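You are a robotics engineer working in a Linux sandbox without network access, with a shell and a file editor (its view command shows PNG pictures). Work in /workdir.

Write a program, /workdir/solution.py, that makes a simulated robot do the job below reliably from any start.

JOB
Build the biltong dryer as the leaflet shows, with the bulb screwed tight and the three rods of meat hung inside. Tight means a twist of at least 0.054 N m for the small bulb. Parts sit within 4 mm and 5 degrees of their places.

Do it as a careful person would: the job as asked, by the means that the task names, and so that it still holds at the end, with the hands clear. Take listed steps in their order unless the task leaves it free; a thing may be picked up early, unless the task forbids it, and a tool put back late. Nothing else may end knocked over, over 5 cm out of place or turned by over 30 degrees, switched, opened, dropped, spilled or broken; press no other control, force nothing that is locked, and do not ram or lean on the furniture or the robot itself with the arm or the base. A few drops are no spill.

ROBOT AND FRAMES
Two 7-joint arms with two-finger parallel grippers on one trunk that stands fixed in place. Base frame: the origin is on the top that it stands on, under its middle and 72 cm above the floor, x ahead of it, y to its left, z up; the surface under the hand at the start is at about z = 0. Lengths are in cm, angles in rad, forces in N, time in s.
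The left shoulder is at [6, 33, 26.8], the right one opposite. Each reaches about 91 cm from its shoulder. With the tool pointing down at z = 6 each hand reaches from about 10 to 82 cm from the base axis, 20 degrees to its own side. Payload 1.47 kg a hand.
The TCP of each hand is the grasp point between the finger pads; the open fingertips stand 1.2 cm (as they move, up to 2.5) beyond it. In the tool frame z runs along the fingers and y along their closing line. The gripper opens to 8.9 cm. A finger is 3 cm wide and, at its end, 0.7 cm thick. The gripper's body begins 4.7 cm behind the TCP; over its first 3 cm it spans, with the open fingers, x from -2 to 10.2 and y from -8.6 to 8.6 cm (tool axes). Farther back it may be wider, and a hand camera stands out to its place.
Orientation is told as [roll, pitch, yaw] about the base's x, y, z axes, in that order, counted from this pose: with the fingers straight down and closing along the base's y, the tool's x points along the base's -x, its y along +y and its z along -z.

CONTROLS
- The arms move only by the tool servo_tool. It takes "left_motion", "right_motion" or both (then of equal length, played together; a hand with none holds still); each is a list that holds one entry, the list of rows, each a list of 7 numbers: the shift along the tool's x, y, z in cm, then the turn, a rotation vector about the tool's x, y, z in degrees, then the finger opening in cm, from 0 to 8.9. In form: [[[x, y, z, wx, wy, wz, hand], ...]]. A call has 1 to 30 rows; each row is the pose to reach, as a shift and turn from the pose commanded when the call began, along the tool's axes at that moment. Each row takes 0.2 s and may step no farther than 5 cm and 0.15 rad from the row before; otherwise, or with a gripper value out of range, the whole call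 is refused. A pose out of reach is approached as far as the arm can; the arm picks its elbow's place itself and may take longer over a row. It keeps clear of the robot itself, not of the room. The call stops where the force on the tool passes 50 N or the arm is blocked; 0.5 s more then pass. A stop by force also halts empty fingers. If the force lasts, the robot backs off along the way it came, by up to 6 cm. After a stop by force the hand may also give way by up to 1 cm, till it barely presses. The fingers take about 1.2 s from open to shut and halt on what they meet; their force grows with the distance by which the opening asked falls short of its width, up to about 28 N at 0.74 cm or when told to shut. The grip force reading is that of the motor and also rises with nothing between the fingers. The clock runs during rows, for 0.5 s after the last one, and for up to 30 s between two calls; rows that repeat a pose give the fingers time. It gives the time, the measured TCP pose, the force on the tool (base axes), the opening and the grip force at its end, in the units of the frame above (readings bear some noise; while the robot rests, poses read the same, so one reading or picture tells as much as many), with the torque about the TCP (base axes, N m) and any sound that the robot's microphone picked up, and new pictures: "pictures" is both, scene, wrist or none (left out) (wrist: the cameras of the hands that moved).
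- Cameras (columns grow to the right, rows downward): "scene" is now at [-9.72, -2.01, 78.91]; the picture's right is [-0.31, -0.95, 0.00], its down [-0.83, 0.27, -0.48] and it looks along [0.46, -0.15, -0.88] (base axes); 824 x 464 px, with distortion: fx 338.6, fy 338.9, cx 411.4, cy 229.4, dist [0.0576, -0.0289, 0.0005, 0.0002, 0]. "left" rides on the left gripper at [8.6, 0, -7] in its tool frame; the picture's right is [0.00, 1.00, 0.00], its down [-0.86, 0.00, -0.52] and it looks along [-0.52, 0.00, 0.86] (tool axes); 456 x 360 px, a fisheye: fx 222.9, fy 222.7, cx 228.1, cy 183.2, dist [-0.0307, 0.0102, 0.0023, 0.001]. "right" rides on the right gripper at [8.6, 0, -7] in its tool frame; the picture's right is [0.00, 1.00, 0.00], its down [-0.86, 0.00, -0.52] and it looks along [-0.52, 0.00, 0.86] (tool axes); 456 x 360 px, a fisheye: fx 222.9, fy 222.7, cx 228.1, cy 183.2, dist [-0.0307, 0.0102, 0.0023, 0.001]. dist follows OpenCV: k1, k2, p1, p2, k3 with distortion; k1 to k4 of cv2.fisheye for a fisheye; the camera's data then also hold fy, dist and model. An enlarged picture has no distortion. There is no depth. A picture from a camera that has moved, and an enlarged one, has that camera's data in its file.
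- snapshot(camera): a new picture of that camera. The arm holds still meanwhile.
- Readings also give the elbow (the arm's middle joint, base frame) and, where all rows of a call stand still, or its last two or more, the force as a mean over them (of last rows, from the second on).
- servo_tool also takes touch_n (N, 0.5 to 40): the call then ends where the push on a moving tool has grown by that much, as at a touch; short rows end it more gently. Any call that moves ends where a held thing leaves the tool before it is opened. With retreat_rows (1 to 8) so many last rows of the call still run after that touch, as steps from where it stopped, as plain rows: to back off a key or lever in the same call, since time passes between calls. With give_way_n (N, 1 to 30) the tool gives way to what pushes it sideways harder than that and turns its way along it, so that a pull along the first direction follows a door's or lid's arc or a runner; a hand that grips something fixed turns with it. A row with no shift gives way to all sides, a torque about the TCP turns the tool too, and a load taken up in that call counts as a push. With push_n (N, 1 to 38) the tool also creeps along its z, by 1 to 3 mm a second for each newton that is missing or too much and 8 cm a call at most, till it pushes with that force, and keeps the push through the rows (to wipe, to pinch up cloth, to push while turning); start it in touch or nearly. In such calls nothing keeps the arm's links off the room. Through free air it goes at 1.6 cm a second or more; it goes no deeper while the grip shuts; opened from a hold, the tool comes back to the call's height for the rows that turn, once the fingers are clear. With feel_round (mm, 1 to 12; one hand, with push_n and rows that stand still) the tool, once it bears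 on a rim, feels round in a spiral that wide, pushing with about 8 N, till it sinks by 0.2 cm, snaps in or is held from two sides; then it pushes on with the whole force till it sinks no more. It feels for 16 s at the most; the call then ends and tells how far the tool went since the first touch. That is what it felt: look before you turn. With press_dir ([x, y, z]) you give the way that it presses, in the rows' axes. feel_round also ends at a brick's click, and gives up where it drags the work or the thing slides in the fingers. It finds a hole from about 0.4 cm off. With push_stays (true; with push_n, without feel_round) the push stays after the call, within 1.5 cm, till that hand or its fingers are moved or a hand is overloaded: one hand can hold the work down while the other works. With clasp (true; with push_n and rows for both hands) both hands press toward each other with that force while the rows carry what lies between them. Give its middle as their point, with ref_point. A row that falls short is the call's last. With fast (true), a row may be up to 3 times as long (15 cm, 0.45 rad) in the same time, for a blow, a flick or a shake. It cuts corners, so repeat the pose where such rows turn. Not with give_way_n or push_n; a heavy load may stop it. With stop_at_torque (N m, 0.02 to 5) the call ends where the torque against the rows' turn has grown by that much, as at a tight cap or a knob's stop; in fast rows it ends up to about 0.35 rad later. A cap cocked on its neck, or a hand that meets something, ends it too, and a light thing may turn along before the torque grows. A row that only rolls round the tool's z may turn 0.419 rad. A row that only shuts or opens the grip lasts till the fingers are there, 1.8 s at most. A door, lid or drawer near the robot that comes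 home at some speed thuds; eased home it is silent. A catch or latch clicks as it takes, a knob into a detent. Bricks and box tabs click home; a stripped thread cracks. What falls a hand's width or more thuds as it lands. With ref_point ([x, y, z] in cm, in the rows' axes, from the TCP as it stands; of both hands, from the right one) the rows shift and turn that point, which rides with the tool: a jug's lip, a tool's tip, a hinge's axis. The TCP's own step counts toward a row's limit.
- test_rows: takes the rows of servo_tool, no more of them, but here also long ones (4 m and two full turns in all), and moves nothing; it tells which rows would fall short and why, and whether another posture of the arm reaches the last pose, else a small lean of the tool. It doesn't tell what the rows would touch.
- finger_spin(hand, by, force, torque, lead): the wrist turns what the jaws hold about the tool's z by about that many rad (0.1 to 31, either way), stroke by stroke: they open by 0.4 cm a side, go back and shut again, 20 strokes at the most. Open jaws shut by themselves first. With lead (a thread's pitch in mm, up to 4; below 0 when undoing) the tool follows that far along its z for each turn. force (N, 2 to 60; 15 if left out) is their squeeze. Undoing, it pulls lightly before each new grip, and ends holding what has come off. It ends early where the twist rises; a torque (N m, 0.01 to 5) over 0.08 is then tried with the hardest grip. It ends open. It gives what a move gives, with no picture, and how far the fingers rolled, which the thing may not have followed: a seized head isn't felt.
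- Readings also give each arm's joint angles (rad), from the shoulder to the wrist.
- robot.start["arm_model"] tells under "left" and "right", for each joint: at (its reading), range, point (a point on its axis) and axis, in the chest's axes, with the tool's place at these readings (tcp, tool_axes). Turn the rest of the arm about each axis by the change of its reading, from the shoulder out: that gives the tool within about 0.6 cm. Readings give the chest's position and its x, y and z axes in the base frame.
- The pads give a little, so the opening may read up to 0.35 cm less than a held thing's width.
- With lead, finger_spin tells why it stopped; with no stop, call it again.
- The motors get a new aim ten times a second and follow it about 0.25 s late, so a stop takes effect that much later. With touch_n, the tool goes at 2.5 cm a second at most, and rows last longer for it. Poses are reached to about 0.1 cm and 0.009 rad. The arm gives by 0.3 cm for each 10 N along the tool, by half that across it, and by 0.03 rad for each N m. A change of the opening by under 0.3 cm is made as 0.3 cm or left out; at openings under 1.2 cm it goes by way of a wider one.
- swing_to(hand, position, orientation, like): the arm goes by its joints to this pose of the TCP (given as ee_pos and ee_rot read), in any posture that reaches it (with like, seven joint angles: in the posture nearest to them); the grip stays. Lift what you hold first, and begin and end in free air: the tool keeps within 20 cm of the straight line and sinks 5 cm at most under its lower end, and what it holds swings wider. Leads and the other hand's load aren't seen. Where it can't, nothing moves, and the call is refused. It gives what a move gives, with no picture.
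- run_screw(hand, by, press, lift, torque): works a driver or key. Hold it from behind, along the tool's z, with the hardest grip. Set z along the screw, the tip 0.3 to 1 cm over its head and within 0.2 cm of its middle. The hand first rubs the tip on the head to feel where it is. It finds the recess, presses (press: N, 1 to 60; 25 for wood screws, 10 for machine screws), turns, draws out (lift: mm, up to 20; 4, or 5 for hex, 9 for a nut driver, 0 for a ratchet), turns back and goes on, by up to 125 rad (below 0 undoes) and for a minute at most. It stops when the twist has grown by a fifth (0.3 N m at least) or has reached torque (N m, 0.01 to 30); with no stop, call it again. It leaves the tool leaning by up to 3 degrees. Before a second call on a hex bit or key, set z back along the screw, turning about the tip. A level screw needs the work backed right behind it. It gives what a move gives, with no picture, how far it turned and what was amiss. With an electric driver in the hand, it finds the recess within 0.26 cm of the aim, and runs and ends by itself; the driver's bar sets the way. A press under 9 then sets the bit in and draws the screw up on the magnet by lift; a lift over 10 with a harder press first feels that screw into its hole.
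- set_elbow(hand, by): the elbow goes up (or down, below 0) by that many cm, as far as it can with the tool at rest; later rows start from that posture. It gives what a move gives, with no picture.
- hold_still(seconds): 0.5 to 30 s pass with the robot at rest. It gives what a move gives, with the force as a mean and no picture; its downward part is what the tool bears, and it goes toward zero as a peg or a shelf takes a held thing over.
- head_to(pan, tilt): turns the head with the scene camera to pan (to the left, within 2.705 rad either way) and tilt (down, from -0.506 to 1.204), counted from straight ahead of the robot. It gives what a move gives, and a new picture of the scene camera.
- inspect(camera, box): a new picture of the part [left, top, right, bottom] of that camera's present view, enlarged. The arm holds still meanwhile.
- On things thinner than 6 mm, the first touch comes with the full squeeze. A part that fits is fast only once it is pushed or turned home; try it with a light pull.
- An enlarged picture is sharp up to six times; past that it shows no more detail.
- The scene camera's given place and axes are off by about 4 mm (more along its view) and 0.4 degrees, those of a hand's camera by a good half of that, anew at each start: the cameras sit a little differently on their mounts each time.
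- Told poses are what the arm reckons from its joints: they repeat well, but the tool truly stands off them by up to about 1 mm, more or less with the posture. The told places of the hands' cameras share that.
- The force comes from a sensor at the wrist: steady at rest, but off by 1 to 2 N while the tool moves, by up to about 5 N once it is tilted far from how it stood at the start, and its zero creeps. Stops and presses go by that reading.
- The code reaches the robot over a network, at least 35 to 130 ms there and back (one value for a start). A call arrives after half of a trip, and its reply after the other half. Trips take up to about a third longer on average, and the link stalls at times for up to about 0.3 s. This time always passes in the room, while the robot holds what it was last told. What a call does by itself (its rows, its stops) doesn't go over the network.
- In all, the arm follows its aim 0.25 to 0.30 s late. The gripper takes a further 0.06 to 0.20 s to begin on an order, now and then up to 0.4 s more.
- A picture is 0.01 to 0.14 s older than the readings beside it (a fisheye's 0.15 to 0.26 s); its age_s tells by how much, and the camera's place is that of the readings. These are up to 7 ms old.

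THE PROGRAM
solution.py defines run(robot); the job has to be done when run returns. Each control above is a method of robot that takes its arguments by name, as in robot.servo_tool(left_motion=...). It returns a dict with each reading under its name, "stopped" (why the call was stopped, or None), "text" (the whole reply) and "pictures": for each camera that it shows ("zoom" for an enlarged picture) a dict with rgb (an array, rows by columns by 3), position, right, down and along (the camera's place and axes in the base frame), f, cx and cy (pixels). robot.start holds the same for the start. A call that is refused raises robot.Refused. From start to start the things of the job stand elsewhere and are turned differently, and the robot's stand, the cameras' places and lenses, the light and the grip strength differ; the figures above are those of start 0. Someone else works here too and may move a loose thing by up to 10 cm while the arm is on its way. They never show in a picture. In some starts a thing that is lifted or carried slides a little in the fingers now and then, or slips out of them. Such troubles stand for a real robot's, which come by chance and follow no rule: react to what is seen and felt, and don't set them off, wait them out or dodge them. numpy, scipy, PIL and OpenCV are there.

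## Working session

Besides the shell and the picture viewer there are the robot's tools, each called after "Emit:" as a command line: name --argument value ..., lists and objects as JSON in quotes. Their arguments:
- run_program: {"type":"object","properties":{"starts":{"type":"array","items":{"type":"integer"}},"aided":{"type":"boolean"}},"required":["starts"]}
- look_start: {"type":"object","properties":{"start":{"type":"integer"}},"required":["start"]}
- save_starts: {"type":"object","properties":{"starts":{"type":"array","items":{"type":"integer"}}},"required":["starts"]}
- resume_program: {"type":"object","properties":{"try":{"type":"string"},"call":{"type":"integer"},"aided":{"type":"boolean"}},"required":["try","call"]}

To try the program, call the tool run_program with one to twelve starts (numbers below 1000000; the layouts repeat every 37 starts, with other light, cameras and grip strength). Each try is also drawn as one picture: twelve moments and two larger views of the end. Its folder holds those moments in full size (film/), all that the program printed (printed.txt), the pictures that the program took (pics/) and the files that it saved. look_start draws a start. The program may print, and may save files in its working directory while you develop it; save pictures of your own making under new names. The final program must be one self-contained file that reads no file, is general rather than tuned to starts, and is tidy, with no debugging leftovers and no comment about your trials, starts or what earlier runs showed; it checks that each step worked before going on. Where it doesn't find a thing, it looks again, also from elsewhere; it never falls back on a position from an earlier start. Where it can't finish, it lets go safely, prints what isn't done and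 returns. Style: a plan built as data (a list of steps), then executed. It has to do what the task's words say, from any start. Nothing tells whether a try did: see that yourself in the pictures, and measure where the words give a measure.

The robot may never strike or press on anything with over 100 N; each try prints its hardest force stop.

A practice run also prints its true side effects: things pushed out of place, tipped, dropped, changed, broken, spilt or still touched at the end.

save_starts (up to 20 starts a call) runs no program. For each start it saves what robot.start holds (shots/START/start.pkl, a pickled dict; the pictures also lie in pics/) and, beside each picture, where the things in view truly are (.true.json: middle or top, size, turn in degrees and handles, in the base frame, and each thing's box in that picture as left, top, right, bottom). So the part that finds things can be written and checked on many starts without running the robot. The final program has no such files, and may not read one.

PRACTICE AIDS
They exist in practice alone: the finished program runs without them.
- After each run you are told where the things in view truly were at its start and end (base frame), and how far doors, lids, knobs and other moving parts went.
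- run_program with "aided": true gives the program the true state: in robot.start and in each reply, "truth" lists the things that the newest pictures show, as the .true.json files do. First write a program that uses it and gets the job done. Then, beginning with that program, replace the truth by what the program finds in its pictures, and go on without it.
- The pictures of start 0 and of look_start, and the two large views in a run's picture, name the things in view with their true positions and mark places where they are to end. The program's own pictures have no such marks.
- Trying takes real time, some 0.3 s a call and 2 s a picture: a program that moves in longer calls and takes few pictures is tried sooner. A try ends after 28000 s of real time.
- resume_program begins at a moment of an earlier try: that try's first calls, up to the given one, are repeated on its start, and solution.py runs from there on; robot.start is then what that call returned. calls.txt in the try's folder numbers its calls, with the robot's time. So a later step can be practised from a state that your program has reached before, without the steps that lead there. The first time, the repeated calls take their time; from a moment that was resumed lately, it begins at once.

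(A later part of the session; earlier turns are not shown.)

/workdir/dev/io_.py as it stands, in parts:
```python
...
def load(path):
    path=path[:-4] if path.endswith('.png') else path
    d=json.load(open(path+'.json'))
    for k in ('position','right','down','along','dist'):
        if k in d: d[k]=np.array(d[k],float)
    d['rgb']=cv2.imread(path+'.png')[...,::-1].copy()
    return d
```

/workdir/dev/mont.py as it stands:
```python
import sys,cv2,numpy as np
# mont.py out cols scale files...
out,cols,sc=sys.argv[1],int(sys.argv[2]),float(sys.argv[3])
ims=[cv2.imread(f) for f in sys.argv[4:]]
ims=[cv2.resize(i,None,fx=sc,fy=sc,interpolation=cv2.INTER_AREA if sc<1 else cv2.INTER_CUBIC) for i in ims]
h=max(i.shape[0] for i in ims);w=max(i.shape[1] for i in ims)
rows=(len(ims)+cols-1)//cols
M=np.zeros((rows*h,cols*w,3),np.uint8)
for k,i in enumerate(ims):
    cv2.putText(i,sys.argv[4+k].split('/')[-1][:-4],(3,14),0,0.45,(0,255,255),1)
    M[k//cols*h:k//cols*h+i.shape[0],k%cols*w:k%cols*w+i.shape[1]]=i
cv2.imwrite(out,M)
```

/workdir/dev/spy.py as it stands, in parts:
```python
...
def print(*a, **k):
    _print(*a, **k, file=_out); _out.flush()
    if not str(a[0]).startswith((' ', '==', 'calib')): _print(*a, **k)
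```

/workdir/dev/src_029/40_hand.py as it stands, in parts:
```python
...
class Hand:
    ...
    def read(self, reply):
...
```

```bash
cd /workdir && for s in 48 52 54; do echo "## $s"; grep -n -B6 -A14 "failed" runs/029_start$s/log.txt | cut -c1-200; done
```

```text
## 48
62-   base 0.93 (31.12 -13.43 -0.09 y0.1 t0.1)
63-   examine bulb 0.70 0.61 (31.13 -13.43 3.01 y-30.0 t0.1) -> (31.12 -13.41 2.97 y-30.0 t0.2) 26
64-   placed [-0.018  0.008 -0.037  0.001  0.003  0.   ]
65-== step 1 set the guard over the bulb calls 90 cpu 82 [0.318, -0.168]
66-  take left (32.66 4.57 5.58 y60.0 t1.0) put (31.13 -13.43 8.16 y45.1 t0.1)
67-   examine guard 0.26 0.25 0.29 (32.68 4.47 -0.27 y0.0 t1.0) -> (30.93 3.44 0.33 y0.0 t4.0) 27
68:   failed 266.6 [32.67, 4.68, 13.61] F [0.1, -0.1, 0.0] T [0.01, 0.01, -0.01] w 7.23   
69-set the guard over the bulb: the guard was not where it had been
70-   cand guard 0.37 0.67 (29.86 5.65 -0.24 y-0.0 t0.4)
71-   cand guard 0.23 0.68 (29.87 5.66 -0.23 y-44.4 t0.2)
72-   cand guard 0.23 0.44 (29.54 3.34 0.47 y171.4 t22.8)
73-   cand guard 0.23 0.57 (29.43 6.82 -0.20 y7.0 t11.3)
74-   cand guard 0.21 0.38 (29.64 7.67 0.55 y-6.2 t21.9)
75-  take left (29.88 5.69 5.61 y105.0 t0.4) put (31.13 -13.43 8.16 y90.1 t0.1)
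76-   examine guard 0.84 0.84 0.84 (29.86 5.65 -0.24 y-0.0 t0.4) -> (29.84 5.68 -0.24 y-0.0 t0.1) 35
77-   examine guard 0.89 (29.84 5.68 -0.24 y-0.0 t0.1) -> (29.84 5.76 -0.30 y-0.0 t0.6) 37
78-   near 0.93
79-   gripped 331.8 [29.88, 5.67, 5.6] F [0.0, 0.0, 0.0] T [0.01, 0.0, 0.0] w 5.12   
80-   examine guard 0.79 (29.84 5.76 -0.30 y-0.0 t0.6) -> (29.85 5.72 -0.29 y-0.0 t0.3) 38
81-   base 0.92 (31.18 -13.44 -0.07 y0.1 t0.1)
82-   sight (31.18 -13.44 -0.06 y0.1 t0.1) held 0.77 [ 0.003  0.011  0.039  0.002  0.009 -0.   ] ['0.88', '0.72', '0.77'] 39
## 52
94-   placed [ 0.017  0.123  0.051  0.004 -0.001  0.003]
95-== step 3 set the right dish in its pocket calls 147 cpu 117 [0.621, -0.386]
96-  take left (36.26 55.03 3.38 y-175.4 t0.6) put (31.06 -12.75 4.41 y-0.3 t0.1)
97-   examine dish 0.70 0.71 0.70 (36.45 52.35 -0.08 y4.6 t0.6) -> (36.29 52.10 -0.05 y4.3 t0.2) 50
98-   examine dish 0.46 (36.29 52.10 -0.05 y4.3 t0.2) -> (36.31 52.09 -0.04 y4.3 t0.2) 52
99-   near 0.10
100:   failed 380.9 [36.19, 54.66, 7.92] F [0.3, -0.2, 0.0] T [0.03, 0.05, 0.01] w 2.6   
101-set the right dish in its pocket: the dish was not where it had been
102-   cand dish 0.40 0.60 (42.68 52.39 0.13 y3.7 t1.5)
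103-   cand dish 0.37 0.60 (42.69 52.37 0.12 y-176.3 t2.2)
104-   cand dish 0.27 0.60 (42.69 52.39 0.14 y-176.3 t1.5)
105-   cand dish 0.27 0.50 (42.63 51.99 0.81 y-176.6 t17.8)
106-   cand dish 0.26 0.59 (42.68 52.38 0.14 y3.7 t1.7)
107-   cand dish 0.26 0.60 (42.69 52.37 0.13 y-176.3 t2.1)
108-   cand dish 0.22 0.56 (42.59 52.53 0.35 y3.4 t9.2)
109-   cand dish 0.18 0.48 (42.94 52.48 1.05 y-176.2 t16.5)
110-   cand dish 0.18 0.49 (42.21 52.38 1.97 y1.5 t26.7)
111-   cand dish 0.17 0.35 (43.08 51.56 2.39 y178.1 t24.3)
112-   cand dish 0.15 0.41 (41.94 51.27 1.99 y21.0 t29.2)
113-   cand dish 0.13 0.43 (42.77 53.17 1.24 y-169.5 t23.0)
114-  take left (47.05 52.76 3.60 y93.7 t1.5) put (35.47 -10.07 4.42 y89.7 t0.1)
## 54
80-   placed [ 0.008  0.044 -0.125 -0.     0.005  0.   ]
81-== step 2 set the left dish in its pocket calls 120 cpu 112 [0.227, -0.281]
82-  take left (28.06 40.23 3.94 y90.2 t2.1) put (30.55 8.36 4.44 y90.1 t0.1)
83-   examine dish 0.73 0.73 0.73 (23.63 40.33 0.54 y0.2 t2.1) -> (23.43 40.04 0.67 y0.6 t0.3) 40
84-   examine dish 0.46 (23.43 40.04 0.67 y0.6 t0.3) -> (23.44 40.02 0.70 y0.6 t0.1) 42
85-   near 0.01
86:   failed 348.5 [27.85, 40.01, 8.65] F [-0.3, -0.1, 0.0] T [0.02, -0.02, 0.0] w 2.58   
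87-set the left dish in its pocket: the dish was not where it had been
88-   cand dish 0.47 0.45 (29.39 44.59 0.54 y-1.1 t2.2)
89-   cand dish 0.43 0.41 (29.33 44.45 0.68 y179.5 t2.7)
90-   cand dish 0.42 0.41 (29.34 44.45 0.68 y179.5 t2.6)
91-   cand dish 0.39 0.45 (29.23 44.40 0.93 y0.9 t1.2)
92-   cand dish 0.39 0.45 (29.39 44.46 0.78 y177.8 t4.3)
93-   cand dish 0.37 0.45 (29.27 44.56 0.91 y0.1 t8.7)
94-   cand dish 0.29 0.38 (29.50 44.56 1.58 y-178.3 t15.5)
95-   cand dish 0.28 0.37 (29.72 44.26 2.32 y-179.0 t23.6)
96-   cand dish 0.26 0.36 (29.07 44.15 2.37 y-0.4 t23.0)
97-   cand dish 0.26 0.41 (10.50 50.72 1.84 y-57.5 t2.5)
98-   cand dish 0.20 0.40 (29.05 44.65 1.81 y179.8 t8.6)
99-   cand dish 0.16 0.29 (31.28 43.03 0.48 y91.9 t1.7)
100-  take left (24.87 44.75 4.15 y-91.4 t16.2) put (30.55 8.36 4.75 y90.1 t14.8)
```

```bash
cd /workdir && ls; ls runs/029_start55 | grep -v shot_ | head -30; grep -n "blocked" -r runs/0*/log.txt | cut -c1-260 | head -30; grep -n "blocked" runs/029_start55/calls.txt | cut -c1-600
```

```text
__pycache__
dev
pics
runs
shots
solution.py
src
start0
tab.py
tab.txt
calls.txt
film
film.png
log.txt
pics
printed.txt
solution.py
state_00.pkl
state_01.pkl
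state_02.pkl
state_03.pkl
state_04.pkl
state_05.pkl
state_06.pkl
state_07.pkl
state_08.pkl
state_09.pkl
state_10.pkl
state_11.pkl
state_12.pkl
state_13.pkl
runs/022_start16/log.txt:118:set the right dish in its pocket: the way to the dryer was blocked
runs/022_start16/log.txt:127:set the right dish in its pocket: the way to the dryer was blocked
runs/022_start16/log.txt:135:set the right dish in its pocket: the way to the dryer was blocked
runs/022_start16/log.txt:144:set the right dish in its pocket: the way to the dryer was blocked
runs/022_start16/log.txt:152:set the right dish in its pocket: the way to the dryer was blocked
runs/022_start16/log.txt:160:set the right dish in its pocket: the way to the dryer was blocked
runs/022_start22/log.txt:103:set the right dish in its pocket: the way to the dryer was blocked
runs/023_start16/log.txt:9:set the right dish in its pocket: the way to the dryer was blocked
runs/029_start55/log.txt:175:   travel stop 621.4 [38.54, -27.06, 23.77] F [-0.2, 0.5, -0.1] T [-0.06, -0.02, -0.01] w 2.05 the arm was blocked (forearm on somethin  
```

```bash
cd /workdir && sed -n 280,296p runs/029_start55/calls.txt | cut -c1-700; cat runs/029_start55/printed.txt; head -30 runs/029_start55/log.txt | cut -c1-150 | grep -v cand; ls runs/029_start55/film; ls shots/18; python3 -c "
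import json,glob
for f in glob.glob('shots/18/pics/*scene.true.json')+glob.glob('shots/18/*scene.true.json'):
    print(open(f).read()[:2500])
"
```

```text
280 598.0 s servo_tool
281 598.1 s inspect
282 598.3 s inspect
283 598.4 s inspect
284 604.4 s test_rows
285 611.0 s servo_tool
286 612.9 s servo_tool
287 613.2 s test_rows
288 613.5 s test_rows
289 613.7 s test_rows
290 621.4 s servo_tool
291 621.5 s snapshot
292 621.7 s snapshot
293 621.8 s test_rows
294 625.7 s servo_tool
295 625.8 s snapshot
296 626.0 s test_rows
hang the far rod in its notches: the hand was stopped on its way
calib (27.76 11.30 0.01 y0.5 t0.1) [('0.87', 0.05), ('0.81', 0.04), ('0.83', 0.01), ('0.95', 0.05), ('0.96', 0.04), ('0.98', 0.01), ('0.95', 0.0)]
calib (27.76 11.30 0.01 y0.5 t0.1) [('0.87', 0.05), ('0.81', 0.04), ('0.83', 0.01), ('0.96', 0.05), ('0.96', 0.04), ('0.98', 0.01), ('0.95', 0.0)]
calib (27.76 11.30 0.01 y0.5 t0.1) [('0.87', 0.05), ('0.81', 0.04), ('0.83', 0.01), ('0.96', 0.05), ('0.96', 0.04), ('0.98', 0.01), ('0.95', 0.0)]
  base (27.76 11.30 0.01 y0.5 t0.1)
  rack (33.53 47.99 0.04 y0.2 t0.1)
  bulb (29.14 43.98 0.84 y0.2 t0.1)
00_0s.png
01_27s.png
02_58s.png
03_108s.png
04_142s.png
05_242s.png
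06_329s.png
07_415s.png
08_518s.png
09_622s.png
10_792s.png
11_955s.png
pics
start.pkl
{"time_s": 0.0, "things": [{"name": "dryer base", "centre": [27.5, 11.4, 2.2], "size": [26.8, 15.5, 4.4], "yaw": -90.0, "tilt": 0, "foot_top_z": [0.0, 4.4], "box": [355, 216, 482, 304]}, {"name": "bulb guard", "centre": [30.9, 30.8, 3.3], "size": [5.1, 5.1, 6.6], "yaw": 111.0, "tilt": 0, "foot_top_z": [0.0, 6.6], "box": [337, 206, 360, 237]}, {"name": "drip dish", "centre": [24.5, 62.9, 1.9], "size": [5.6, 9.0, 2.6], "yaw": 155.0, "tilt": 7, "foot_top_z": [0.0, 3.8], "box": [232, 205, 240, 222]}, {"name": "end board", "centre": [43.1, 48.0, 8.1], "size": [1.2, 13.0, 14.8], "yaw": -180.0, "tilt": 0, "foot_top_z": [0.7, 15.5], "box": [269, 126, 330, 177]}, {"name": "window pane", "centre": [34.5, 48.0, 7.4], "size": [22.7, 0.8, 13.4], "yaw": -90.0, "tilt": 0, "foot_top_z": [0.7, 14.1], "box": [236, 152, 332, 203]}, {"name": "drip dish", "centre": [19.6, 41.3, 2.0], "size": [5.6, 9.0, 2.6], "yaw": -173.0, "tilt": 0, "foot_top_z": [0.7, 3.3]}, {"name": "end board", "centre": [47.7, 48.0, 8.1], "size": [1.2, 13.0, 14.8], "yaw": -180.0, "tilt": 0, "foot_top_z": [0.7, 15.5], "box": [278, 114, 338, 164]}, {"name": "window pane", "centre": [38.7, 48.0, 7.4], "size": [22.7, 0.8, 13.4], "yaw": -90.0, "tilt": 0, "foot_top_z": [0.7, 14.1], "box": [246, 140, 339, 191]}, {"name": "rod of biltong", "centre": [41.4, -27.3, 8.6], "size": [24.0, 0.9, 10.0], "yaw": -90.0, "tilt": 0, "foot_top_z": [3.6, 13.6], "box": [556, 212, 679, 261]}, {"name": "rod of biltong", "centre": [45.6, -27.3, 8.6], "size": [24.0, 0.9, 10.0], "yaw": -90.0, "tilt": 0, "foot_top_z": [3.6, 13.6], "box": [559, 196, 677, 245]}, {"name": "rod of biltong", "centre": [49.8, -27.2, 8.6], "size": [24.0, 0.9, 10.0], "yaw": -90.0, "tilt":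 0, "foot_top_z": [3.6, 13.6], "box": [561, 182, 677, 230]}, {"name": "dryer lid", "centre": [28.2, -27.4, 2.3], "size": [26.0, 14.8, 3.2], "yaw": -90.0, "tilt": 0, "foot_top_z": [0.7, 3.9], "box": [523, 258, 655, 357]}, {"name": "round fan", "centre": [6.3, 56.3, 1.5], "size": [5.6, 5.6, 3.0], "yaw": 143.0, "tilt": 0, "foot_top_z": [0.0, 3.0]}, {"name": "small bulb", "centre": [29.1, 44.0, 3.3], "size": [2.6, 2.6, 4.9], "yaw": -90.0, "tilt": 0, "foot_top_z": [0.8, 5.7], "box": [290, 206, 303, 214]}, {"name": "biltong dryer leaflet", "centre": [51.4, 10.4, 13.3], "size": [42.0, 19.3, 26.5], "yaw": -98.0, "tilt": 0, "foot_top_z": [0.0, 26.5], "box": [364, 65, 568, 243]}, {"name": "panel rack", "centre": [33.5, 48.0, 1.6], "size": [27.6, 32.6, 3.1], "yaw": -90.0, "tilt": 0, "fo
```

View /workdir/runs/029_start55/film/09_622s.png

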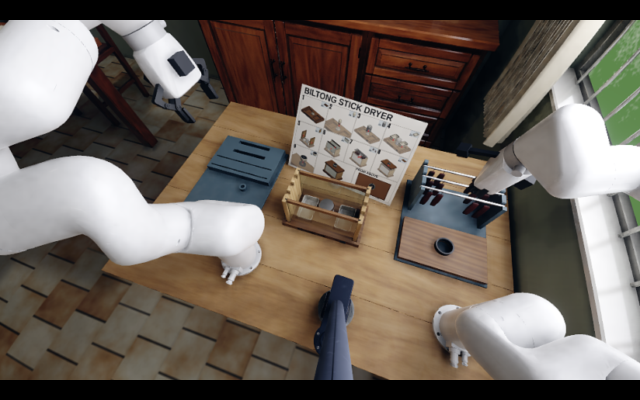

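```bash
cd /workdir && python3 -c "
import pickle
st=pickle.load(open('runs/029_start55/state_08.pkl','rb'))
for aim,op,rep in st['hands']:
    print({k:v for k,v in rep.items() if k not in('pictures','text')})
print(st['room'])
for t in st['things']: print(t[0], t[1][:3,3].round(1))
"; ls runs/029_start55/pics | sed -n 215,245p
```

```text
{'stopped': None, 'time_s': 598.0, 'left_ee_pos': [22.21, 11.36, 24.52], 'left_ee_rot': [-0.007, -0.002, 1.571], 'left_contact_force': [-0.1, 0.1, -0.5], 'left_ft_torque': [0.0, -0.03, -0.02], 'left_grip_width': 2.2, 'left_finger_force': 0.1, 'left_joint angles': [0.895, -0.731, 0.03, 2.608, 0.014, 1.26, -0.656], 'left_elbow': [-3.9, 45.1, 52.09], 'right_ee_pos': [32.27, -23.19, 36.03], 'right_ee_rot': [-0.003, -0.347, 1.695], 'right_contact_force': [-0.5, 0.6, 0.1], 'right_ft_torque': [-0.08, -0.06, -0.03], 'right_grip_width': 8.89, 'right_finger_force': 0.1, 'right_joint angles': [0.099, -0.698, -0.03, 2.299, 0.328, 1.555, 1.518], 'right_elbow': [-8.7, -34.6, 52.6], "left joints allow a turn about the tool's z of": [3.84, -4.712], 'chest position': [-0.01, -0.0, 26.79], 'chest axes': [[1.0, 0.0, 0.0], [0.0, 1.0, 0.0], [0.0, 0.0, 1.0]], 'head pan, tilt': [0.312, 1.038]}
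{'stopped': None, 'time_s': 77.4, 'left_ee_pos': [30.33, 46.79, 36.05], 'left_ee_rot': [-0.002, -0.349, -1.64], 'left_contact_force': [-0.3, 0.4, 0.5], 'left_mean force': [-0.19, 0.48, 0.35], 'left_ft_torque': [-0.02, -0.03, 0.01], 'left_grip_width': 8.89, 'left_finger_force': 0.0, 'left_joint angles': [-0.124, -0.541, -0.442, 2.108, 0.072, 1.723, 1.018], 'left_elbow': [-5.19, 33.9, 54.39], 'right_ee_pos': [32.26, -23.21, 36.03], 'right_ee_rot': [-0.003, -0.347, 1.695], 'right_contact_force': [-0.7, 0.1, 0.2], 'right_mean force': [-0.97, -0.31, 0.21], 'right_ft_torque': [-0.04, -0.1, -0.04], 'right_grip_width': 8.89, 'right_finger_force': 0.0, 'right_joint angles': [0.103, -0.7, -0.031, 2.299, 0.328, 1.555, 1.518], 'right_elbow': [-8.81, -34.7, 52.6], "right joints allow a turn about the tool's z of": [2.618, -6.283], 'chest position': [-0.01, -0.0, 26.79], 'chest axes': [[1.0, 0.0, 0.0], [0.0, 1.0, 0.0], [0.0, 0.0, 1.0]], 'head pan, tilt': [0.312, 1.038]}
[array([[ 200.,  200.,  -10.],
       [-200.,  200.,  -10.],
       [-200., -200.,  -10.],
       [ 200., -200.,  -10.],
       [ 200.,  200.,    0.],
       [-200.,  200.,    0.],
       [-200., -200.,    0.],
       [ 200., -200.,    0.]]), array([[ 200.        ,  -44.89484949,    0.        ],
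       [-200.        ,  -44.89484949,    0.        ],
       [-200.        ,  -64.89484949,    0.        ],
       [ 200.        ,  -64.89484949,    0.        ],
       [ 200.        ,  -44.89484949,  100.        ],
       [-200.        ,  -44.89484949,  100.        ],
       [-200.        ,  -64.89484949,  100.        ],
       [ 200.        ,  -64.89484949,  100.        ]])]
base [27.8 11.4 -0.1]
rack [33.6 47.9  0. ]
bulb [27.8 11.3  3.2]
pane [33.3 11.4  2.3]
pane [22.3 11.3  2.3]
end board [27.9 -0.1  1. ]
end board [27.8 22.9  1. ]
rod stand [ 36.5 -27.4   0. ]
rod [ 41.5 -27.4   3.6]
rod [ 45.7 -27.3   3.6]
rod [ 49.9 -27.3   3.6]
leaflet [51.5 10.4  0. ]
lid [ 28.3 -27.4   0.8]
fan [ 6.1 56.2 -0.1]
dish [28.  18.1  1.1]
dish [27.9  4.6  1. ]
guard [27.9 11.4  2.2]
316_zoom.json
316_zoom.png
317_zoom.json
317_zoom.png
326_right.json
326_right.png
327_scene.json
327_scene.png
330_right.json
330_right.png
333_right.json
333_right.png
337_right.json
337_right.png
341_scene.json
341_scene.png
347_zoom.json
347_zoom.png
348_zoom.json
348_zoom.png
349_right.json
349_right.png
351_zoom.json
351_zoom.png
354_zoom.json
354_zoom.png
359_zoom.json
359_zoom.png
360_zoom.json
360_zoom.png
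361_zoom.json
```

```bash
cd /workdir && cp solution.py dev/solution_029.py && cat > solution.py <<'EOF'
import numpy as np
from PIL import Image
def run(robot):
    s = robot.start
    print({k: v for k, v in s.items() if k not in ('pictures', 'text', 'arm_model')})
    print(s['text'])
    for k, (pan, tilt) in enumerate(((-0.9, 0.6), (-1.4, 0.5), (-0.6, 0.8))):
        r = robot.head_to(pan=pan, tilt=tilt)
        Image.fromarray(np.asarray(r['pictures']['scene']['rgb'], np.uint8)).save('look%d.png' % k)
EOF
```

```text
(no output)
```

Emit:
resume_program --try "029_start55" --call 290

```text
start 55: the program ran to its end; ended at 627 s after 3 calls; force stops 0; side effects: none; picture: runs/030_start55/film.png
truly, at the start (base frame, cm): dryer base middle [27.5, 11.4, 2.2], turned -90.0 degrees; bulb guard middle [30.9, 30.8, 3.3], turned 111.0 degrees; drip dish middle [24.5, 62.8, 1.9], turned 155.0 degrees; end board middle [43.1, 48.0, 8.1], turned 180.0 degrees; window pane middle [34.5, 48.0, 7.4], turned -90.0 degrees; drip dish middle [19.6, 41.3, 2.0], turned -173.0 degrees; end board middle [47.7, 48.0, 8.1], turned 180.0 degrees; window pane middle [38.7, 48.0, 7.4], turned -90.0 degrees; rod of biltong middle [41.4, -27.3, 8.6], turned -90.0 degrees; rod of biltong middle [45.6, -27.3, 8.6], turned -90.0 degrees; rod of biltong middle [49.8, -27.2, 8.6], turned -90.0 degrees; dryer lid middle [28.2, -27.4, 2.3], turned -90.0 degrees; round fan middle [6.3, 56.3, 1.5], turned 143.0 degrees; small bulb middle [29.1, 44.0, 3.3], turned -90.0 degrees; biltong dryer leaflet middle [51.4, 10.4, 13.3], turned -98.0 degrees; rod stand middle [36.4, -27.3, 7.1], turned -90.0 degrees
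truly, at the end (base frame, cm): dryer base middle [27.6, 11.4, 2.2], turned -90.0 degrees; bulb guard middle [27.8, 11.4, 5.7], turned 67.0 degrees; drip dish middle [27.8, 18.1, 2.3], turned 90.0 degrees; end board middle [27.8, -0.1, 8.4], turned 90.0 degrees; window pane middle [33.3, 11.4, 9.1], turned -90.0 degrees; drip dish middle [27.9, 4.7, 2.3], turned 90.0 degrees; end board middle [27.7, 22.9, 8.4], turned -89.0 degrees; window pane middle [22.3, 11.3, 9.1], turned -90.0 degrees; rod of biltong middle [41.4, -27.3, 8.6], turned -90.0 degrees; rod of biltong middle [45.6, -27.3, 8.6], turned -90.0 degrees; rod of biltong middle [49.8, -27.2, 8.6], turned -90.0 degrees; dryer lid middle [28.2, -27.4, 2.3], turned -90.0 degrees; round fan middle [6.3, 56.3, 1.5], turned 143.0 degrees; small bulb middle [27.8, 11.4, 5.5], turned -163.0 degrees; rod stand middle [36.4, -27.3, 7.1], turned -90.0 degrees; panel rack middle [33.5, 48.0, 1.6], turned -90.0 degrees
{'stopped': 'stopped in row 27 (right hand): the arm was blocked (forearm on something outside); the commanded pose is now the measured one', 'time_s': 621.4, 'left_ee_pos': [30.53, 46.36, 36.14], 'left_ee_rot': [-0.006, -0.347, -1.644], 'left_contact_force': [-0.3, 1.0, -0.3], 'left_ft_torque': [-0.14, -0.05, -0.01], 'left_grip_width': 8.89, 'left_finger_force': 0.0, 'left_joint angles': [-0.201, -0.524, -0.375, 2.107, 0.101, 1.726, 0.99], 'left_elbow': [-4.6, 32.81, 54.61], 'right_ee_pos': [38.54, -27.06, 23.79], 'right_ee_rot': [0.194, 0.107, -1.909], 'right_contact_force': [-0.2, 0.5, -0.1], 'right_ft_torque': [-0.06, -0.02, -0.01], 'right_grip_width': 2.05, 'right_finger_force': 0.1, 'right_joint angles': [0.59, -0.719, -0.358, 2.651, -0.318, 0.976, -0.778], 'right_elbow': [-5.91, -43.2, 52.11], "right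 joints allow a turn about the tool's z of": [5.061, -2.967], 'the right forearm leant on something, up to 56 N': '', 'chest position': [-0.01, -0.0, 26.79], 'chest axes': [[1.0, 0.0, 0.0], [0.0, 1.0, 0.0], [0.0, 0.0, 1.0]], 'head pan, tilt': [0.312, 1.038], 'hardest press of base, trunk or arm so far': '56 N', 'stops so far': 1, 'stopped in row 27 (right hand)': 'the arm was blocked (forearm on something outside); the commanded pose is now the measured one'}
time_s: 621.4
left_ee_pos: [30.53, 46.36, 36.14]
left_ee_rot: [-0.006, -0.347, -1.644]
left_contact_force: [-0.3, 1.0, -0.3]
left_ft_torque: [-0.14, -0.05, -0.01]
left_grip_width: 8.89
left_finger_force: 0.0
left_joint angles: [-0.201, -0.524, -0.375, 2.107, 0.101, 1.726, 0.99]
left_elbow: [-4.6, 32.81, 54.61]
right_ee_pos: [38.54, -27.06, 23.79]
right_ee_rot: [0.194, 0.107, -1.909]
right_contact_force: [-0.2, 0.5, -0.1]
right_ft_torque: [-0.06, -0.02, -0.01]
right_grip_width: 2.05
right_finger_force: 0.1
right_joint angles: [0.59, -0.719, -0.358, 2.651, -0.318, 0.976, -0.778]
right_elbow: [-5.91, -43.2, 52.11]
right joints allow a turn about the tool's z of: [5.061, -2.967]
the right forearm leant on something, up to 56 N
chest position: [-0.01, -0.0, 26.79]
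chest axes: [[1.0, 0.0, 0.0], [0.0, 1.0, 0.0], [0.0, 0.0, 1.0]]
head pan, tilt: [0.312, 1.038]
hardest press of base, trunk or arm so far: 56 N
stops so far: 1
stopped in row 27 (right hand): the arm was blocked (forearm on something outside); the commanded pose is now the measured one
```

```bash
cd /workdir; ls runs/030_start55; python3 dev/mont.py pics/a.png 2 1 runs/030_start55/look0.png runs/030_start55/look1.png runs/030_start55/look2.png
```

```text
calls.txt
film
film.png
look0.png
look1.png
look2.png
pics
printed.txt
solution.py
```

View /workdir/pics/a.png

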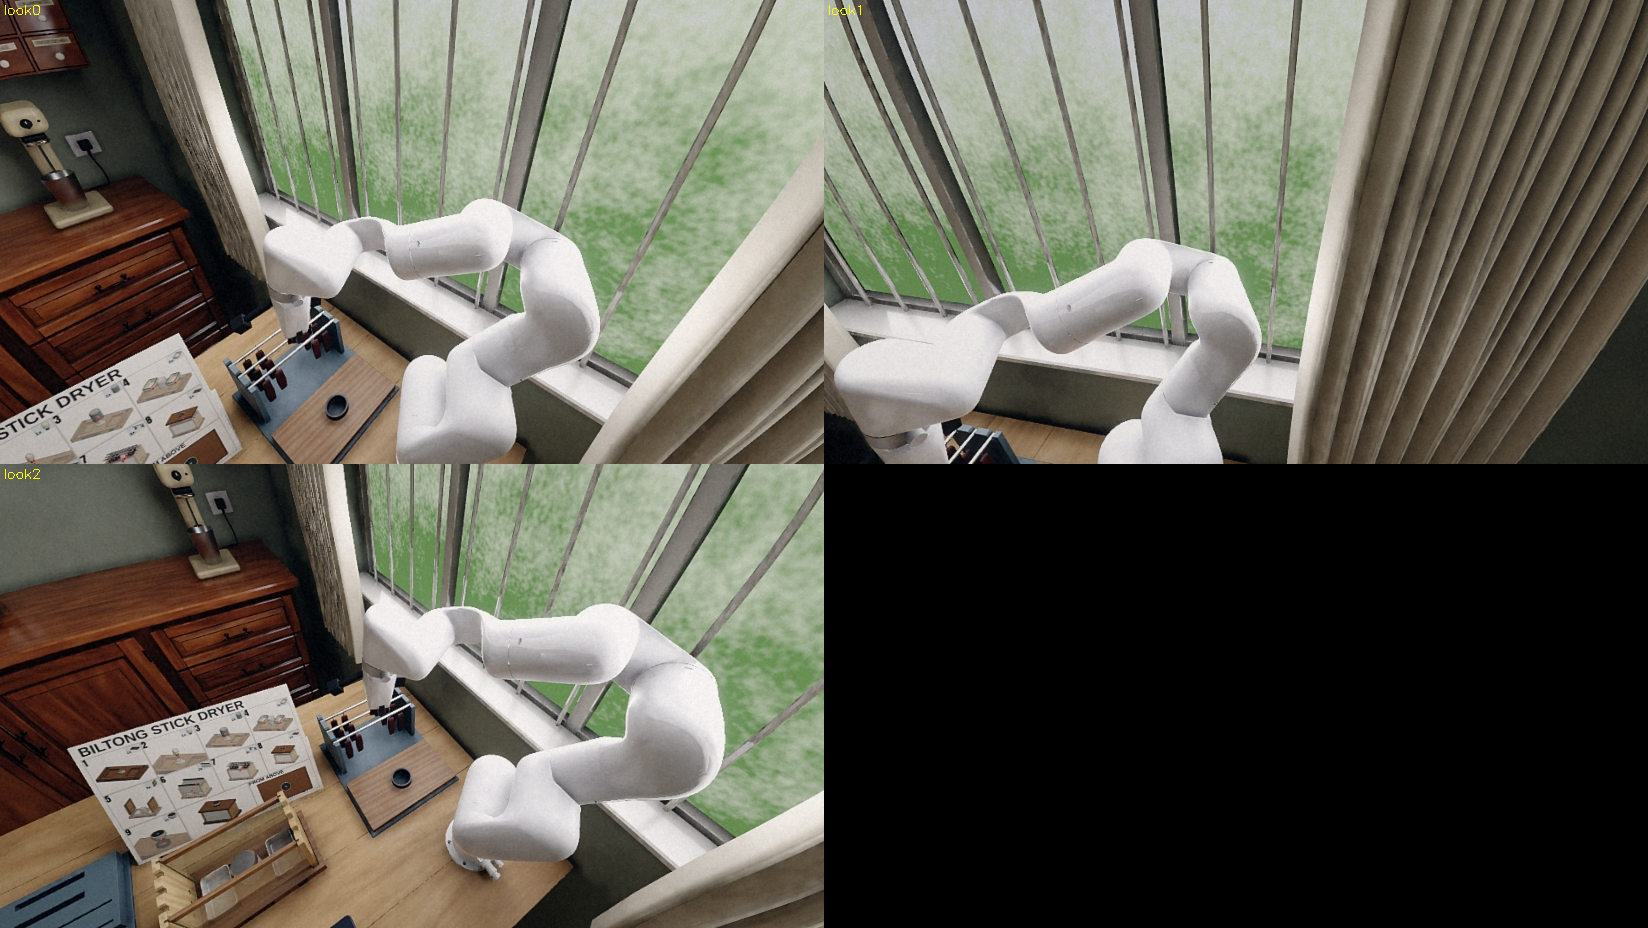

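```bash
cd /workdir && python3 - <<'EOF'
import pickle,glob,os
import numpy as np
for d in sorted(glob.glob('runs/02[2-9]_*')):
    fs=sorted(glob.glob(d+'/state_*.pkl'))
    if not fs: continue
    out=[];el=[]
    for f in fs:
        st=pickle.load(open(f,'rb'))
        for aim,op,rep in st['hands']:
            ks={k:v for k,v in rep.items() if 'hardest' in k or 'leant' in k}
            if ks: out.append((os.path.basename(f)[6:8],ks))
            if 'right_elbow' in rep: el.append(rep['right_elbow'][1])
    b=[t for t in st['things'] if t[0]=='base'][0][1][:3,3].round(1)
    s=[t for t in st['things'] if t[0]=='rod stand']
    print(d[5:], 'base',b[:2],'stand',s[0][1][:2,3].round(1) if s else None,'min elbow y %.1f'%min(el), out[:1])
EOF
```

```text
022_start15 base [32.  -3.1] stand [ 43.5 -42.4] min elbow y -35.2 []
022_start16 base [31.8 -8.2] stand [ 37.5 -46.2] min elbow y -34.3 []
022_start17 base [26.1  1.8] stand [ 37.7 -38.3] min elbow y -34.1 []
022_start19 base [ 31.1 -13.4] stand [ 38.5 -50. ] min elbow y -37.6 []
022_start20 base [31.8 -3. ] stand [ 43.6 -43.2] min elbow y -36.8 []
022_start21 base [ 31.2 -13.4] stand [ 37.7 -52.9] min elbow y -50.6 []
022_start22 base [ 31.2 -13.4] stand [ 38.  -50.6] min elbow y -48.6 []
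022_start23 base [31.3 -3.3] stand [ 38.6 -42.6] min elbow y -36.4 []
022_start24 base [32.1 -2.6] stand [ 38.5 -39.8] min elbow y -30.4 []
022_start25 base [31.9 -3. ] stand [ 40.5 -41.9] min elbow y -35.6 []
022_start35 base [ 26.2 -18.6] stand [ 31.4 -58.2] min elbow y -36.6 []
022_start36 base [31.2  6.6] stand [ 38.3 -30. ] min elbow y -30.0 []
023_start16 base [31.8 -8.2] stand [ 37.5 -46.2] min elbow y -34.3 []
024_start13 base [ 31.2 -13.3] stand [ 38.9 -50.9] min elbow y -44.4 []
024_start16 base [31.2 -8.4] stand [ 37.3 -46.2] min elbow y -41.7 []
024_start19 base [ 31.1 -13.6] stand [ 38.6 -50.1] min elbow y -49.2 []
024_start24 base [32.4 -2.8] stand [ 38.4 -40.1] min elbow y -34.9 []
024_start26 base [27. -8.] stand [ 33.4 -45. ] min elbow y -40.3 []
024_start27 base [31.2 -3.4] stand [ 41.  -41.4] min elbow y -30.9 []
024_start28 base [ 31.1 -13.5] stand [ 44.8 -53.9] min elbow y -50.3 []
024_start29 base [ 31.1 -13.5] stand [ 39.5 -51.1] min elbow y -46.4 []
024_start31 base [ 31.2 -13.4] stand [ 38.2 -51. ] min elbow y -49.4 []
024_start32 base [ 31.1 -13.4] stand [ 38.3 -49.9] min elbow y -48.8 []
024_start33 base [26.3 -8.5] stand [ 41.2 -47.7] min elbow y -45.2 []
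024_start35 base [ 26.2 -18.5] stand [ 31.3 -58.2] min elbow y -51.0 []
028_start27 base [31.3 -3.4] stand [ 40.9 -41.4] min elbow y -35.3 []
028_start37 base [ 31.1 -13.3] stand [ 39.5 -51.5] min elbow y -37.5 []
028_start38 base [ 31.1 -13.3] stand [ 31.4 -54.1] min elbow y -38.9 []
028_start39 base [26.2 -8.1] stand [ 32.4 -47.1] min elbow y -39.4 []
028_start40 base [ 30.9 -13.3] stand [ 37.3 -54.9] min elbow y -42.1 []
028_start41 base [ 31.1 -13.4] stand [ 46.4 -51.4] min elbow y -37.0 []
028_start42 base [31.  -8.2] stand [ 40.9 -49.3] min elbow y -36.2 []
028_start43 base [ 26.  -18.3] stand [ 33.5 -56.2] min elbow y -48.3 []
028_start44 base [ 26.  -13.4] stand [ 42.4 -51.7] min elbow y -40.4 []
028_start45 base [ 31.2 -13.4] stand [ 38.1 -52.6] min elbow y -37.3 []
028_start46 base [31.2  1.5] stand [ 42.1 -38.5] min elbow y -32.5 []
028_start47 base [ 31.1 -13.3] stand [ 39.6 -53.7] min elbow y -37.2 []
029_start48 base [ 31.2 -13.5] stand [ 38.4 -50. ] min elbow y -35.9 []
029_start49 base [26.1 -8.4] stand [ 30.9 -48.8] min elbow y -39.2 []
029_start50 base [ 31.1 -13.1] stand [ 39.1 -50.9] min elbow y -38.7 []
029_start51 base [31.1  6.7] stand [ 48.5 -31.2] min elbow y -30.6 []
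029_start52 base [31.1 -3.2] stand [ 43.4 -42.4] min elbow y -36.1 []
029_start53 base [31.2 -8.3] stand [ 37.3 -46.3] min elbow y -35.7 []
029_start54 base [26.2  1.4] stand [ 37.4 -38.3] min elbow y -35.9 []
029_start55 base [27.7 11.3] stand [ 36.4 -27.5] min elbow y -34.7 [('09', {'hardest press of base, trunk or arm so far': '56 N'})]
029_start56 base [ 31.2 -13.5] stand [ 38.4 -50.1] min elbow y -37.0 []
029_start57 base [31.2 -3.3] stand [ 43.6 -43.3] min elbow y -35.7 []
029_start58 base [ 31.2 -13.5] stand [ 37.6 -53. ] min elbow y -35.6 []
029_start59 base [ 31.1 -13.5] stand [ 38.1 -50.6] min elbow y -37.1 []
```

```bash
cd /workdir && cat tab.txt | cut -c1-200 | head -45; python3 - <<'EOF'
import pickle
s=pickle.load(open('shots/18/start.pkl','rb'))
print(s['arm_model']['right'])
for k in range(37):
    s=pickle.load(open('shots/%d/start.pkl'%k,'rb'))
    print(k, s['right_elbow'], s['right_ee_pos'], s['right_joint angles'][:4], s['left_elbow'])
EOF
```

```text
biltong dryer leaflet
   0 [53.3, -14.1, 13.3] [42.0, 19.3, 26.5] -89.0 0 [0.0, 26.5] 
   1 [55.7, -14.8, 13.3] [42.0, 19.3, 26.5] -87.0 0 [0.0, 26.5] 
   2 [48.5, -8.5, 13.3] [42.0, 19.3, 26.5] -90.0 0 [0.0, 26.5] 
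   3 [54.0, -15.0, 13.3] [42.0, 19.3, 26.5] -87.0 0 [0.0, 26.5] 
   4 [54.5, -14.7, 13.3] [42.0, 19.3, 26.5] -90.0 0 [0.0, 26.5] 
   5 [53.5, -8.5, 13.3] [42.0, 19.3, 26.5] -90.0 0 [0.0, 26.5] 
   6 [47.6, -18.5, 13.3] [42.0, 19.3, 26.5] -90.0 0 [0.0, 26.5] 
   7 [47.8, -13.7, 13.3] [42.0, 19.3, 26.5] -91.0 0 [0.0, 26.5] 
   8 [52.9, -13.0, 13.3] [42.0, 19.3, 26.5] -88.0 0 [0.0, 26.5] 
   9 [56.0, 1.3, 13.3] [42.0, 19.3, 26.5] -87.0 0 [0.0, 26.5] 
   10 [53.5, -13.5, 13.3] [42.0, 19.3, 26.5] -90.0 0 [0.0, 26.5] 
   11 [53.5, -13.5, 13.3] [42.0, 19.3, 26.5] -90.0 0 [0.0, 26.5] 
   12 [49.9, -8.4, 13.3] [42.0, 19.3, 26.5] -89.0 0 [0.0, 26.5] 
   13 [55.9, -12.3, 13.3] [42.0, 19.3, 26.5] -88.0 0 [0.0, 26.5] 
   14 [53.5, 6.5, 13.3] [42.0, 19.3, 26.5] -90.0 0 [0.0, 26.5] 
   15 [54.9, -4.3, 13.3] [42.0, 19.3, 26.5] -90.0 0 [0.0, 26.5] 
   16 [55.4, -9.4, 13.3] [42.0, 19.3, 26.5] -91.0 0 [0.0, 26.5] 
   17 [48.5, 1.5, 13.3] [42.0, 19.3, 26.5] -90.0 0 [0.0, 26.5] 
   18 [51.4, 10.4, 13.3] [42.0, 19.3, 26.5] -98.0 0 [0.0, 26.5] 
   19 [54.1, -13.3, 13.3] [42.0, 19.3, 26.5] -91.0 0 [0.0, 26.5] 
   20 [53.8, -3.4, 13.3] [42.0, 19.3, 26.5] -90.0 0 [0.0, 26.5] 
   21 [54.4, -14.4, 13.3] [42.0, 19.3, 26.5] -91.0 0 [0.0, 26.5] 
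   22 [53.5, -13.5, 13.3] [42.0, 19.3, 26.5] -90.0 0 [0.0, 26.5] 
   23 [53.6, -3.8, 13.3] [42.0, 19.3, 26.5] -88.0 0 [0.0, 26.5] 
   24 [54.6, -3.7, 13.3] [42.0, 19.3, 26.5] -90.0 0 [0.0, 26.5] 
   25 [53.5, -3.5, 13.3] [42.0, 19.3, 26.5] -90.0 0 [0.0, 26.5] 
   26 [48.2, -8.6, 13.3] [42.0, 19.3, 26.5] -90.0 0 [0.0, 26.5] 
   27 [54.8, -3.0, 13.3] [42.0, 19.3, 26.5] -89.0 0 [0.0, 26.5] 
   28 [54.9, -14.3, 13.3] [42.0, 19.3, 26.5] -95.0 0 [0.0, 26.5] 
   29 [53.1, -13.7, 13.3] [42.0, 19.3, 26.5] -89.0 0 [0.0, 26.5] 
   30 [53.9, -3.4, 13.3] [42.0, 19.3, 26.5] -89.0 0 [0.0, 26.5] 
   31 [53.5, -13.5, 13.3] [42.0, 19.3, 26.5] -90.0 0 [0.0, 26.5] 
   32 [53.5, -13.5, 13.3] [42.0, 19.3, 26.5] -90.0 0 [0.0, 26.5] 
   33 [48.5, -8.5, 13.3] [42.0, 19.3, 26.5] -90.0 0 [0.0, 26.5] 
   34 [53.5, -8.5, 13.3] [42.0, 19.3, 26.5] -90.0 0 [0.0, 26.5] 
   35 [50.2, -19.0, 13.3] [42.0, 19.3, 26.5] -87.0 0 [0.0, 26.5] 
   36 [53.5, 6.5, 13.3] [42.0, 19.3, 26.5] -90.0 0 [0.0, 26.5] 
bulb guard
   0 [14.9, 19.5, 3.3] [5.1, 5.1, 6.6] 173.0 0 [0.0, 6.6] 
   1 [61.7, 23.4, 3.3] [5.1, 5.1, 6.6] -132.0 0 [0.0, 6.6] 
   2 [56.9, 26.6, 3.3] [5.1, 5.1, 6.6] 130.0 0 [0.0, 6.6] 
   3 [11.3, 20.9, 3.3] [5.1, 5.1, 6.6] -50.0 0 [0.0, 6.6] 
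   4 [61.0, 15.8, 3.3] [5.1, 5.1, 6.6] -131.0 0 [0.0, 6.6] 
   5 [33.3, 17.0, 4.0] [5.1, 5.1, 6.6] -90.0 0 [0.7, 7.3] 
{'at': [0.82484, 0.13875, 0.07976, 1.65475, -0.01257, 1.34809, -2.23507], 'range': [[-3.05433, 3.05433], [-2.02458, 2.05949], [-3.05433, 3.05433], [-0.05236, 3.15905], [-3.05433, 3.05433], [-1.65806, 3.10669], [-3.05433, 3.05433]], 'point': [[6.0, -33.0, 0.0], [6.0, -33.0, 0.0], [8.75, -30.02, 29.02], [11.96, -25.93, 28.3], [33.68, 1.66, 28.31], [33.68, 1.66, 28.31], [38.38, 7.64, 18.61]], 'axis': [[0.0, 0.0, 1.0], [-0.7345, 0.6786, 0.0], [0.0938, 0.1016, 0.9904], [-0.7857, 0.6185, 0.011], [0.6014, 0.7679, -0.2204], [-0.7875, 0.6164, -0.0012], [0.0013, -0.0004, -1.0]], 'slides': [False, False, False, False, False, False, False], 'tcp': [38.4, 7.63, 3.63], 'tool_axes': [[-1.0, -0.0001, -0.0013], [-0.0001, 1.0, -0.0004], [0.0013, -0.0004, -1.0]]}
0 [8.11, -44.82, 54.01] [42.21, -19.1, 28.65] [1.412, -0.511, -0.857, 2.168] [6.71, 34.0, 56.49]
1 [3.09, -42.7, 54.81] [35.97, -15.48, 31.97] [1.07, -0.501, -0.421, 2.203] [4.2, 40.49, 55.5]
2 [4.49, -39.5, 55.81] [37.17, -12.2, 34.74] [1.058, -0.382, -0.377, 2.047] [3.1, 42.7, 54.81]
3 [8.18, -44.39, 54.19] [42.34, -18.7, 28.97] [1.417, -0.496, -0.855, 2.152] [5.81, 34.8, 56.49]
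4 [2.61, -41.89, 55.0] [35.94, -15.61, 35.12] [1.012, -0.485, -0.367, 2.112] [5.69, 34.8, 56.49]
5 [4.89, -34.8, 56.49] [38.3, -8.32, 28.9] [0.764, -0.244, -0.099, 2.121] [7.5, 44.51, 54.2]
6 [0.2, -47.0, 52.39] [32.91, -21.23, 36.07] [1.04, -0.693, -0.405, 2.197] [3.6, 41.71, 55.21]
7 [8.5, -44.1, 54.3] [42.41, -18.54, 25.46] [1.424, -0.478, -0.897, 2.234] [3.51, 42.09, 55.0]
8 [7.79, -45.89, 53.62] [41.68, -20.05, 26.85] [1.396, -0.55, -0.866, 2.234] [4.4, 39.99, 55.72]
9 [6.31, -32.4, 56.59] [38.92, -4.78, 33.13] [0.637, -0.155, 0.065, 1.913] [-3.1, 20.5, 52.21]
10 [2.18, -44.68, 53.91] [34.86, -17.85, 35.05] [1.082, -0.581, -0.428, 2.161] [8.38, 31.49, 56.4]
11 [8.01, -45.0, 54.01] [42.09, -19.28, 29.89] [1.408, -0.518, -0.841, 2.138] [2.87, 43.3, 54.59]
12 [3.2, -39.29, 55.81] [36.92, -13.09, 30.77] [0.925, -0.398, -0.291, 2.185] [0.5, 42.79, 54.31]
13 [3.6, -37.21, 56.19] [37.52, -11.21, 31.84] [0.838, -0.332, -0.197, 2.11] [3.4, 42.2, 54.99]
14 [13.91, -27.31, 54.91] [46.27, 0.39, 32.55] [0.527, 0.157, 0.183, 1.574] [7.91, 31.21, 56.5]
15 [5.9, -32.6, 56.6] [38.82, -5.32, 32.54] [0.628, -0.171, 0.066, 1.944] [3.29, 47.3, 52.8]
16 [3.9, -41.8, 55.2] [36.47, -14.27, 31.55] [1.091, -0.461, -0.431, 2.187] [4.6, 35.8, 56.4]
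17 [12.27, -28.8, 55.59] [46.13, -3.05, 34.95] [0.421, 0.082, 0.234, 1.597] [0.29, 25.1, 54.91]
18 [12.01, -25.9, 55.09] [38.41, 7.63, 30.46] [0.826, 0.138, 0.08, 1.655] [0.3, 28.18, 55.61]
19 [6.29, -48.7, 52.1] [40.21, -22.82, 26.21] [1.339, -0.661, -0.84, 2.311] [4.4, 39.9, 55.69]
20 [4.71, -39.99, 55.71] [37.2, -12.3, 32.67] [1.091, -0.394, -0.412, 2.11] [6.2, 47.58, 52.69]
21 [7.82, -45.72, 53.71] [41.76, -19.86, 28.48] [1.4, -0.545, -0.848, 2.19] [7.6, 42.2, 55.1]
22 [6.61, -48.11, 52.4] [40.61, -22.35, 26.87] [1.349, -0.637, -0.84, 2.281] [3.29, 41.09, 55.31]
23 [7.79, -32.51, 56.5] [44.78, -11.74, 27.31] [0.642, -0.119, -0.134, 2.039] [0.21, 39.49, 55.29]
24 [5.9, -32.61, 56.61] [38.78, -5.45, 33.8] [0.625, -0.171, 0.066, 1.909] [0.6, 48.39, 51.69]
25 [4.99, -34.71, 56.5] [38.33, -8.06, 29.68] [0.764, -0.239, -0.096, 2.093] [3.3, 48.9, 51.91]
26 [4.32, -35.9, 56.4] [37.97, -9.58, 31.07] [0.805, -0.284, -0.148, 2.093] [8.9, 44.2, 54.18]
27 [5.0, -34.42, 56.5] [38.3, -7.8, 34.8] [0.744, -0.232, -0.07, 1.939] [4.9, 31.01, 56.5]
28 [9.61, -52.19, 49.19] [42.33, -25.57, 29.78] [1.534, -0.81, -0.948, 2.157] [7.49, 33.1, 56.49]
29 [2.89, -42.5, 54.89] [35.91, -15.63, 33.2] [1.044, -0.497, -0.398, 2.169] [4.9, 39.11, 55.9]
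30 [3.39, -37.31, 56.09] [37.46, -11.65, 32.49] [0.826, -0.342, -0.192, 2.1] [6.9, 42.78, 54.89]
31 [8.12, -45.29, 53.89] [42.01, -19.43, 31.51] [1.422, -0.532, -0.833, 2.098] [3.99, 40.99, 55.41]
32 [8.0, -45.71, 53.68] [41.88, -19.69, 30.25] [1.421, -0.546, -0.843, 2.138] [4.6, 35.8, 56.4]
33 [8.78, -43.92, 54.4] [42.63, -17.96, 31.02] [1.456, -0.482, -0.862, 2.08] [3.58, 41.7, 55.2]
34 [8.62, -44.49, 54.1] [42.44, -18.52, 30.72] [1.445, -0.501, -0.857, 2.1] [3.59, 42.0, 55.1]
35 [3.02, -52.31, 49.29] [36.59, -28.31, 34.48] [1.248, -0.846, -0.679, 2.19] [5.71, 32.71, 56.6]
36 [13.71, -27.81, 55.1] [46.27, -0.54, 34.25] [0.456, 0.141, 0.244, 1.546] [-1.2, 26.01, 54.79]
```

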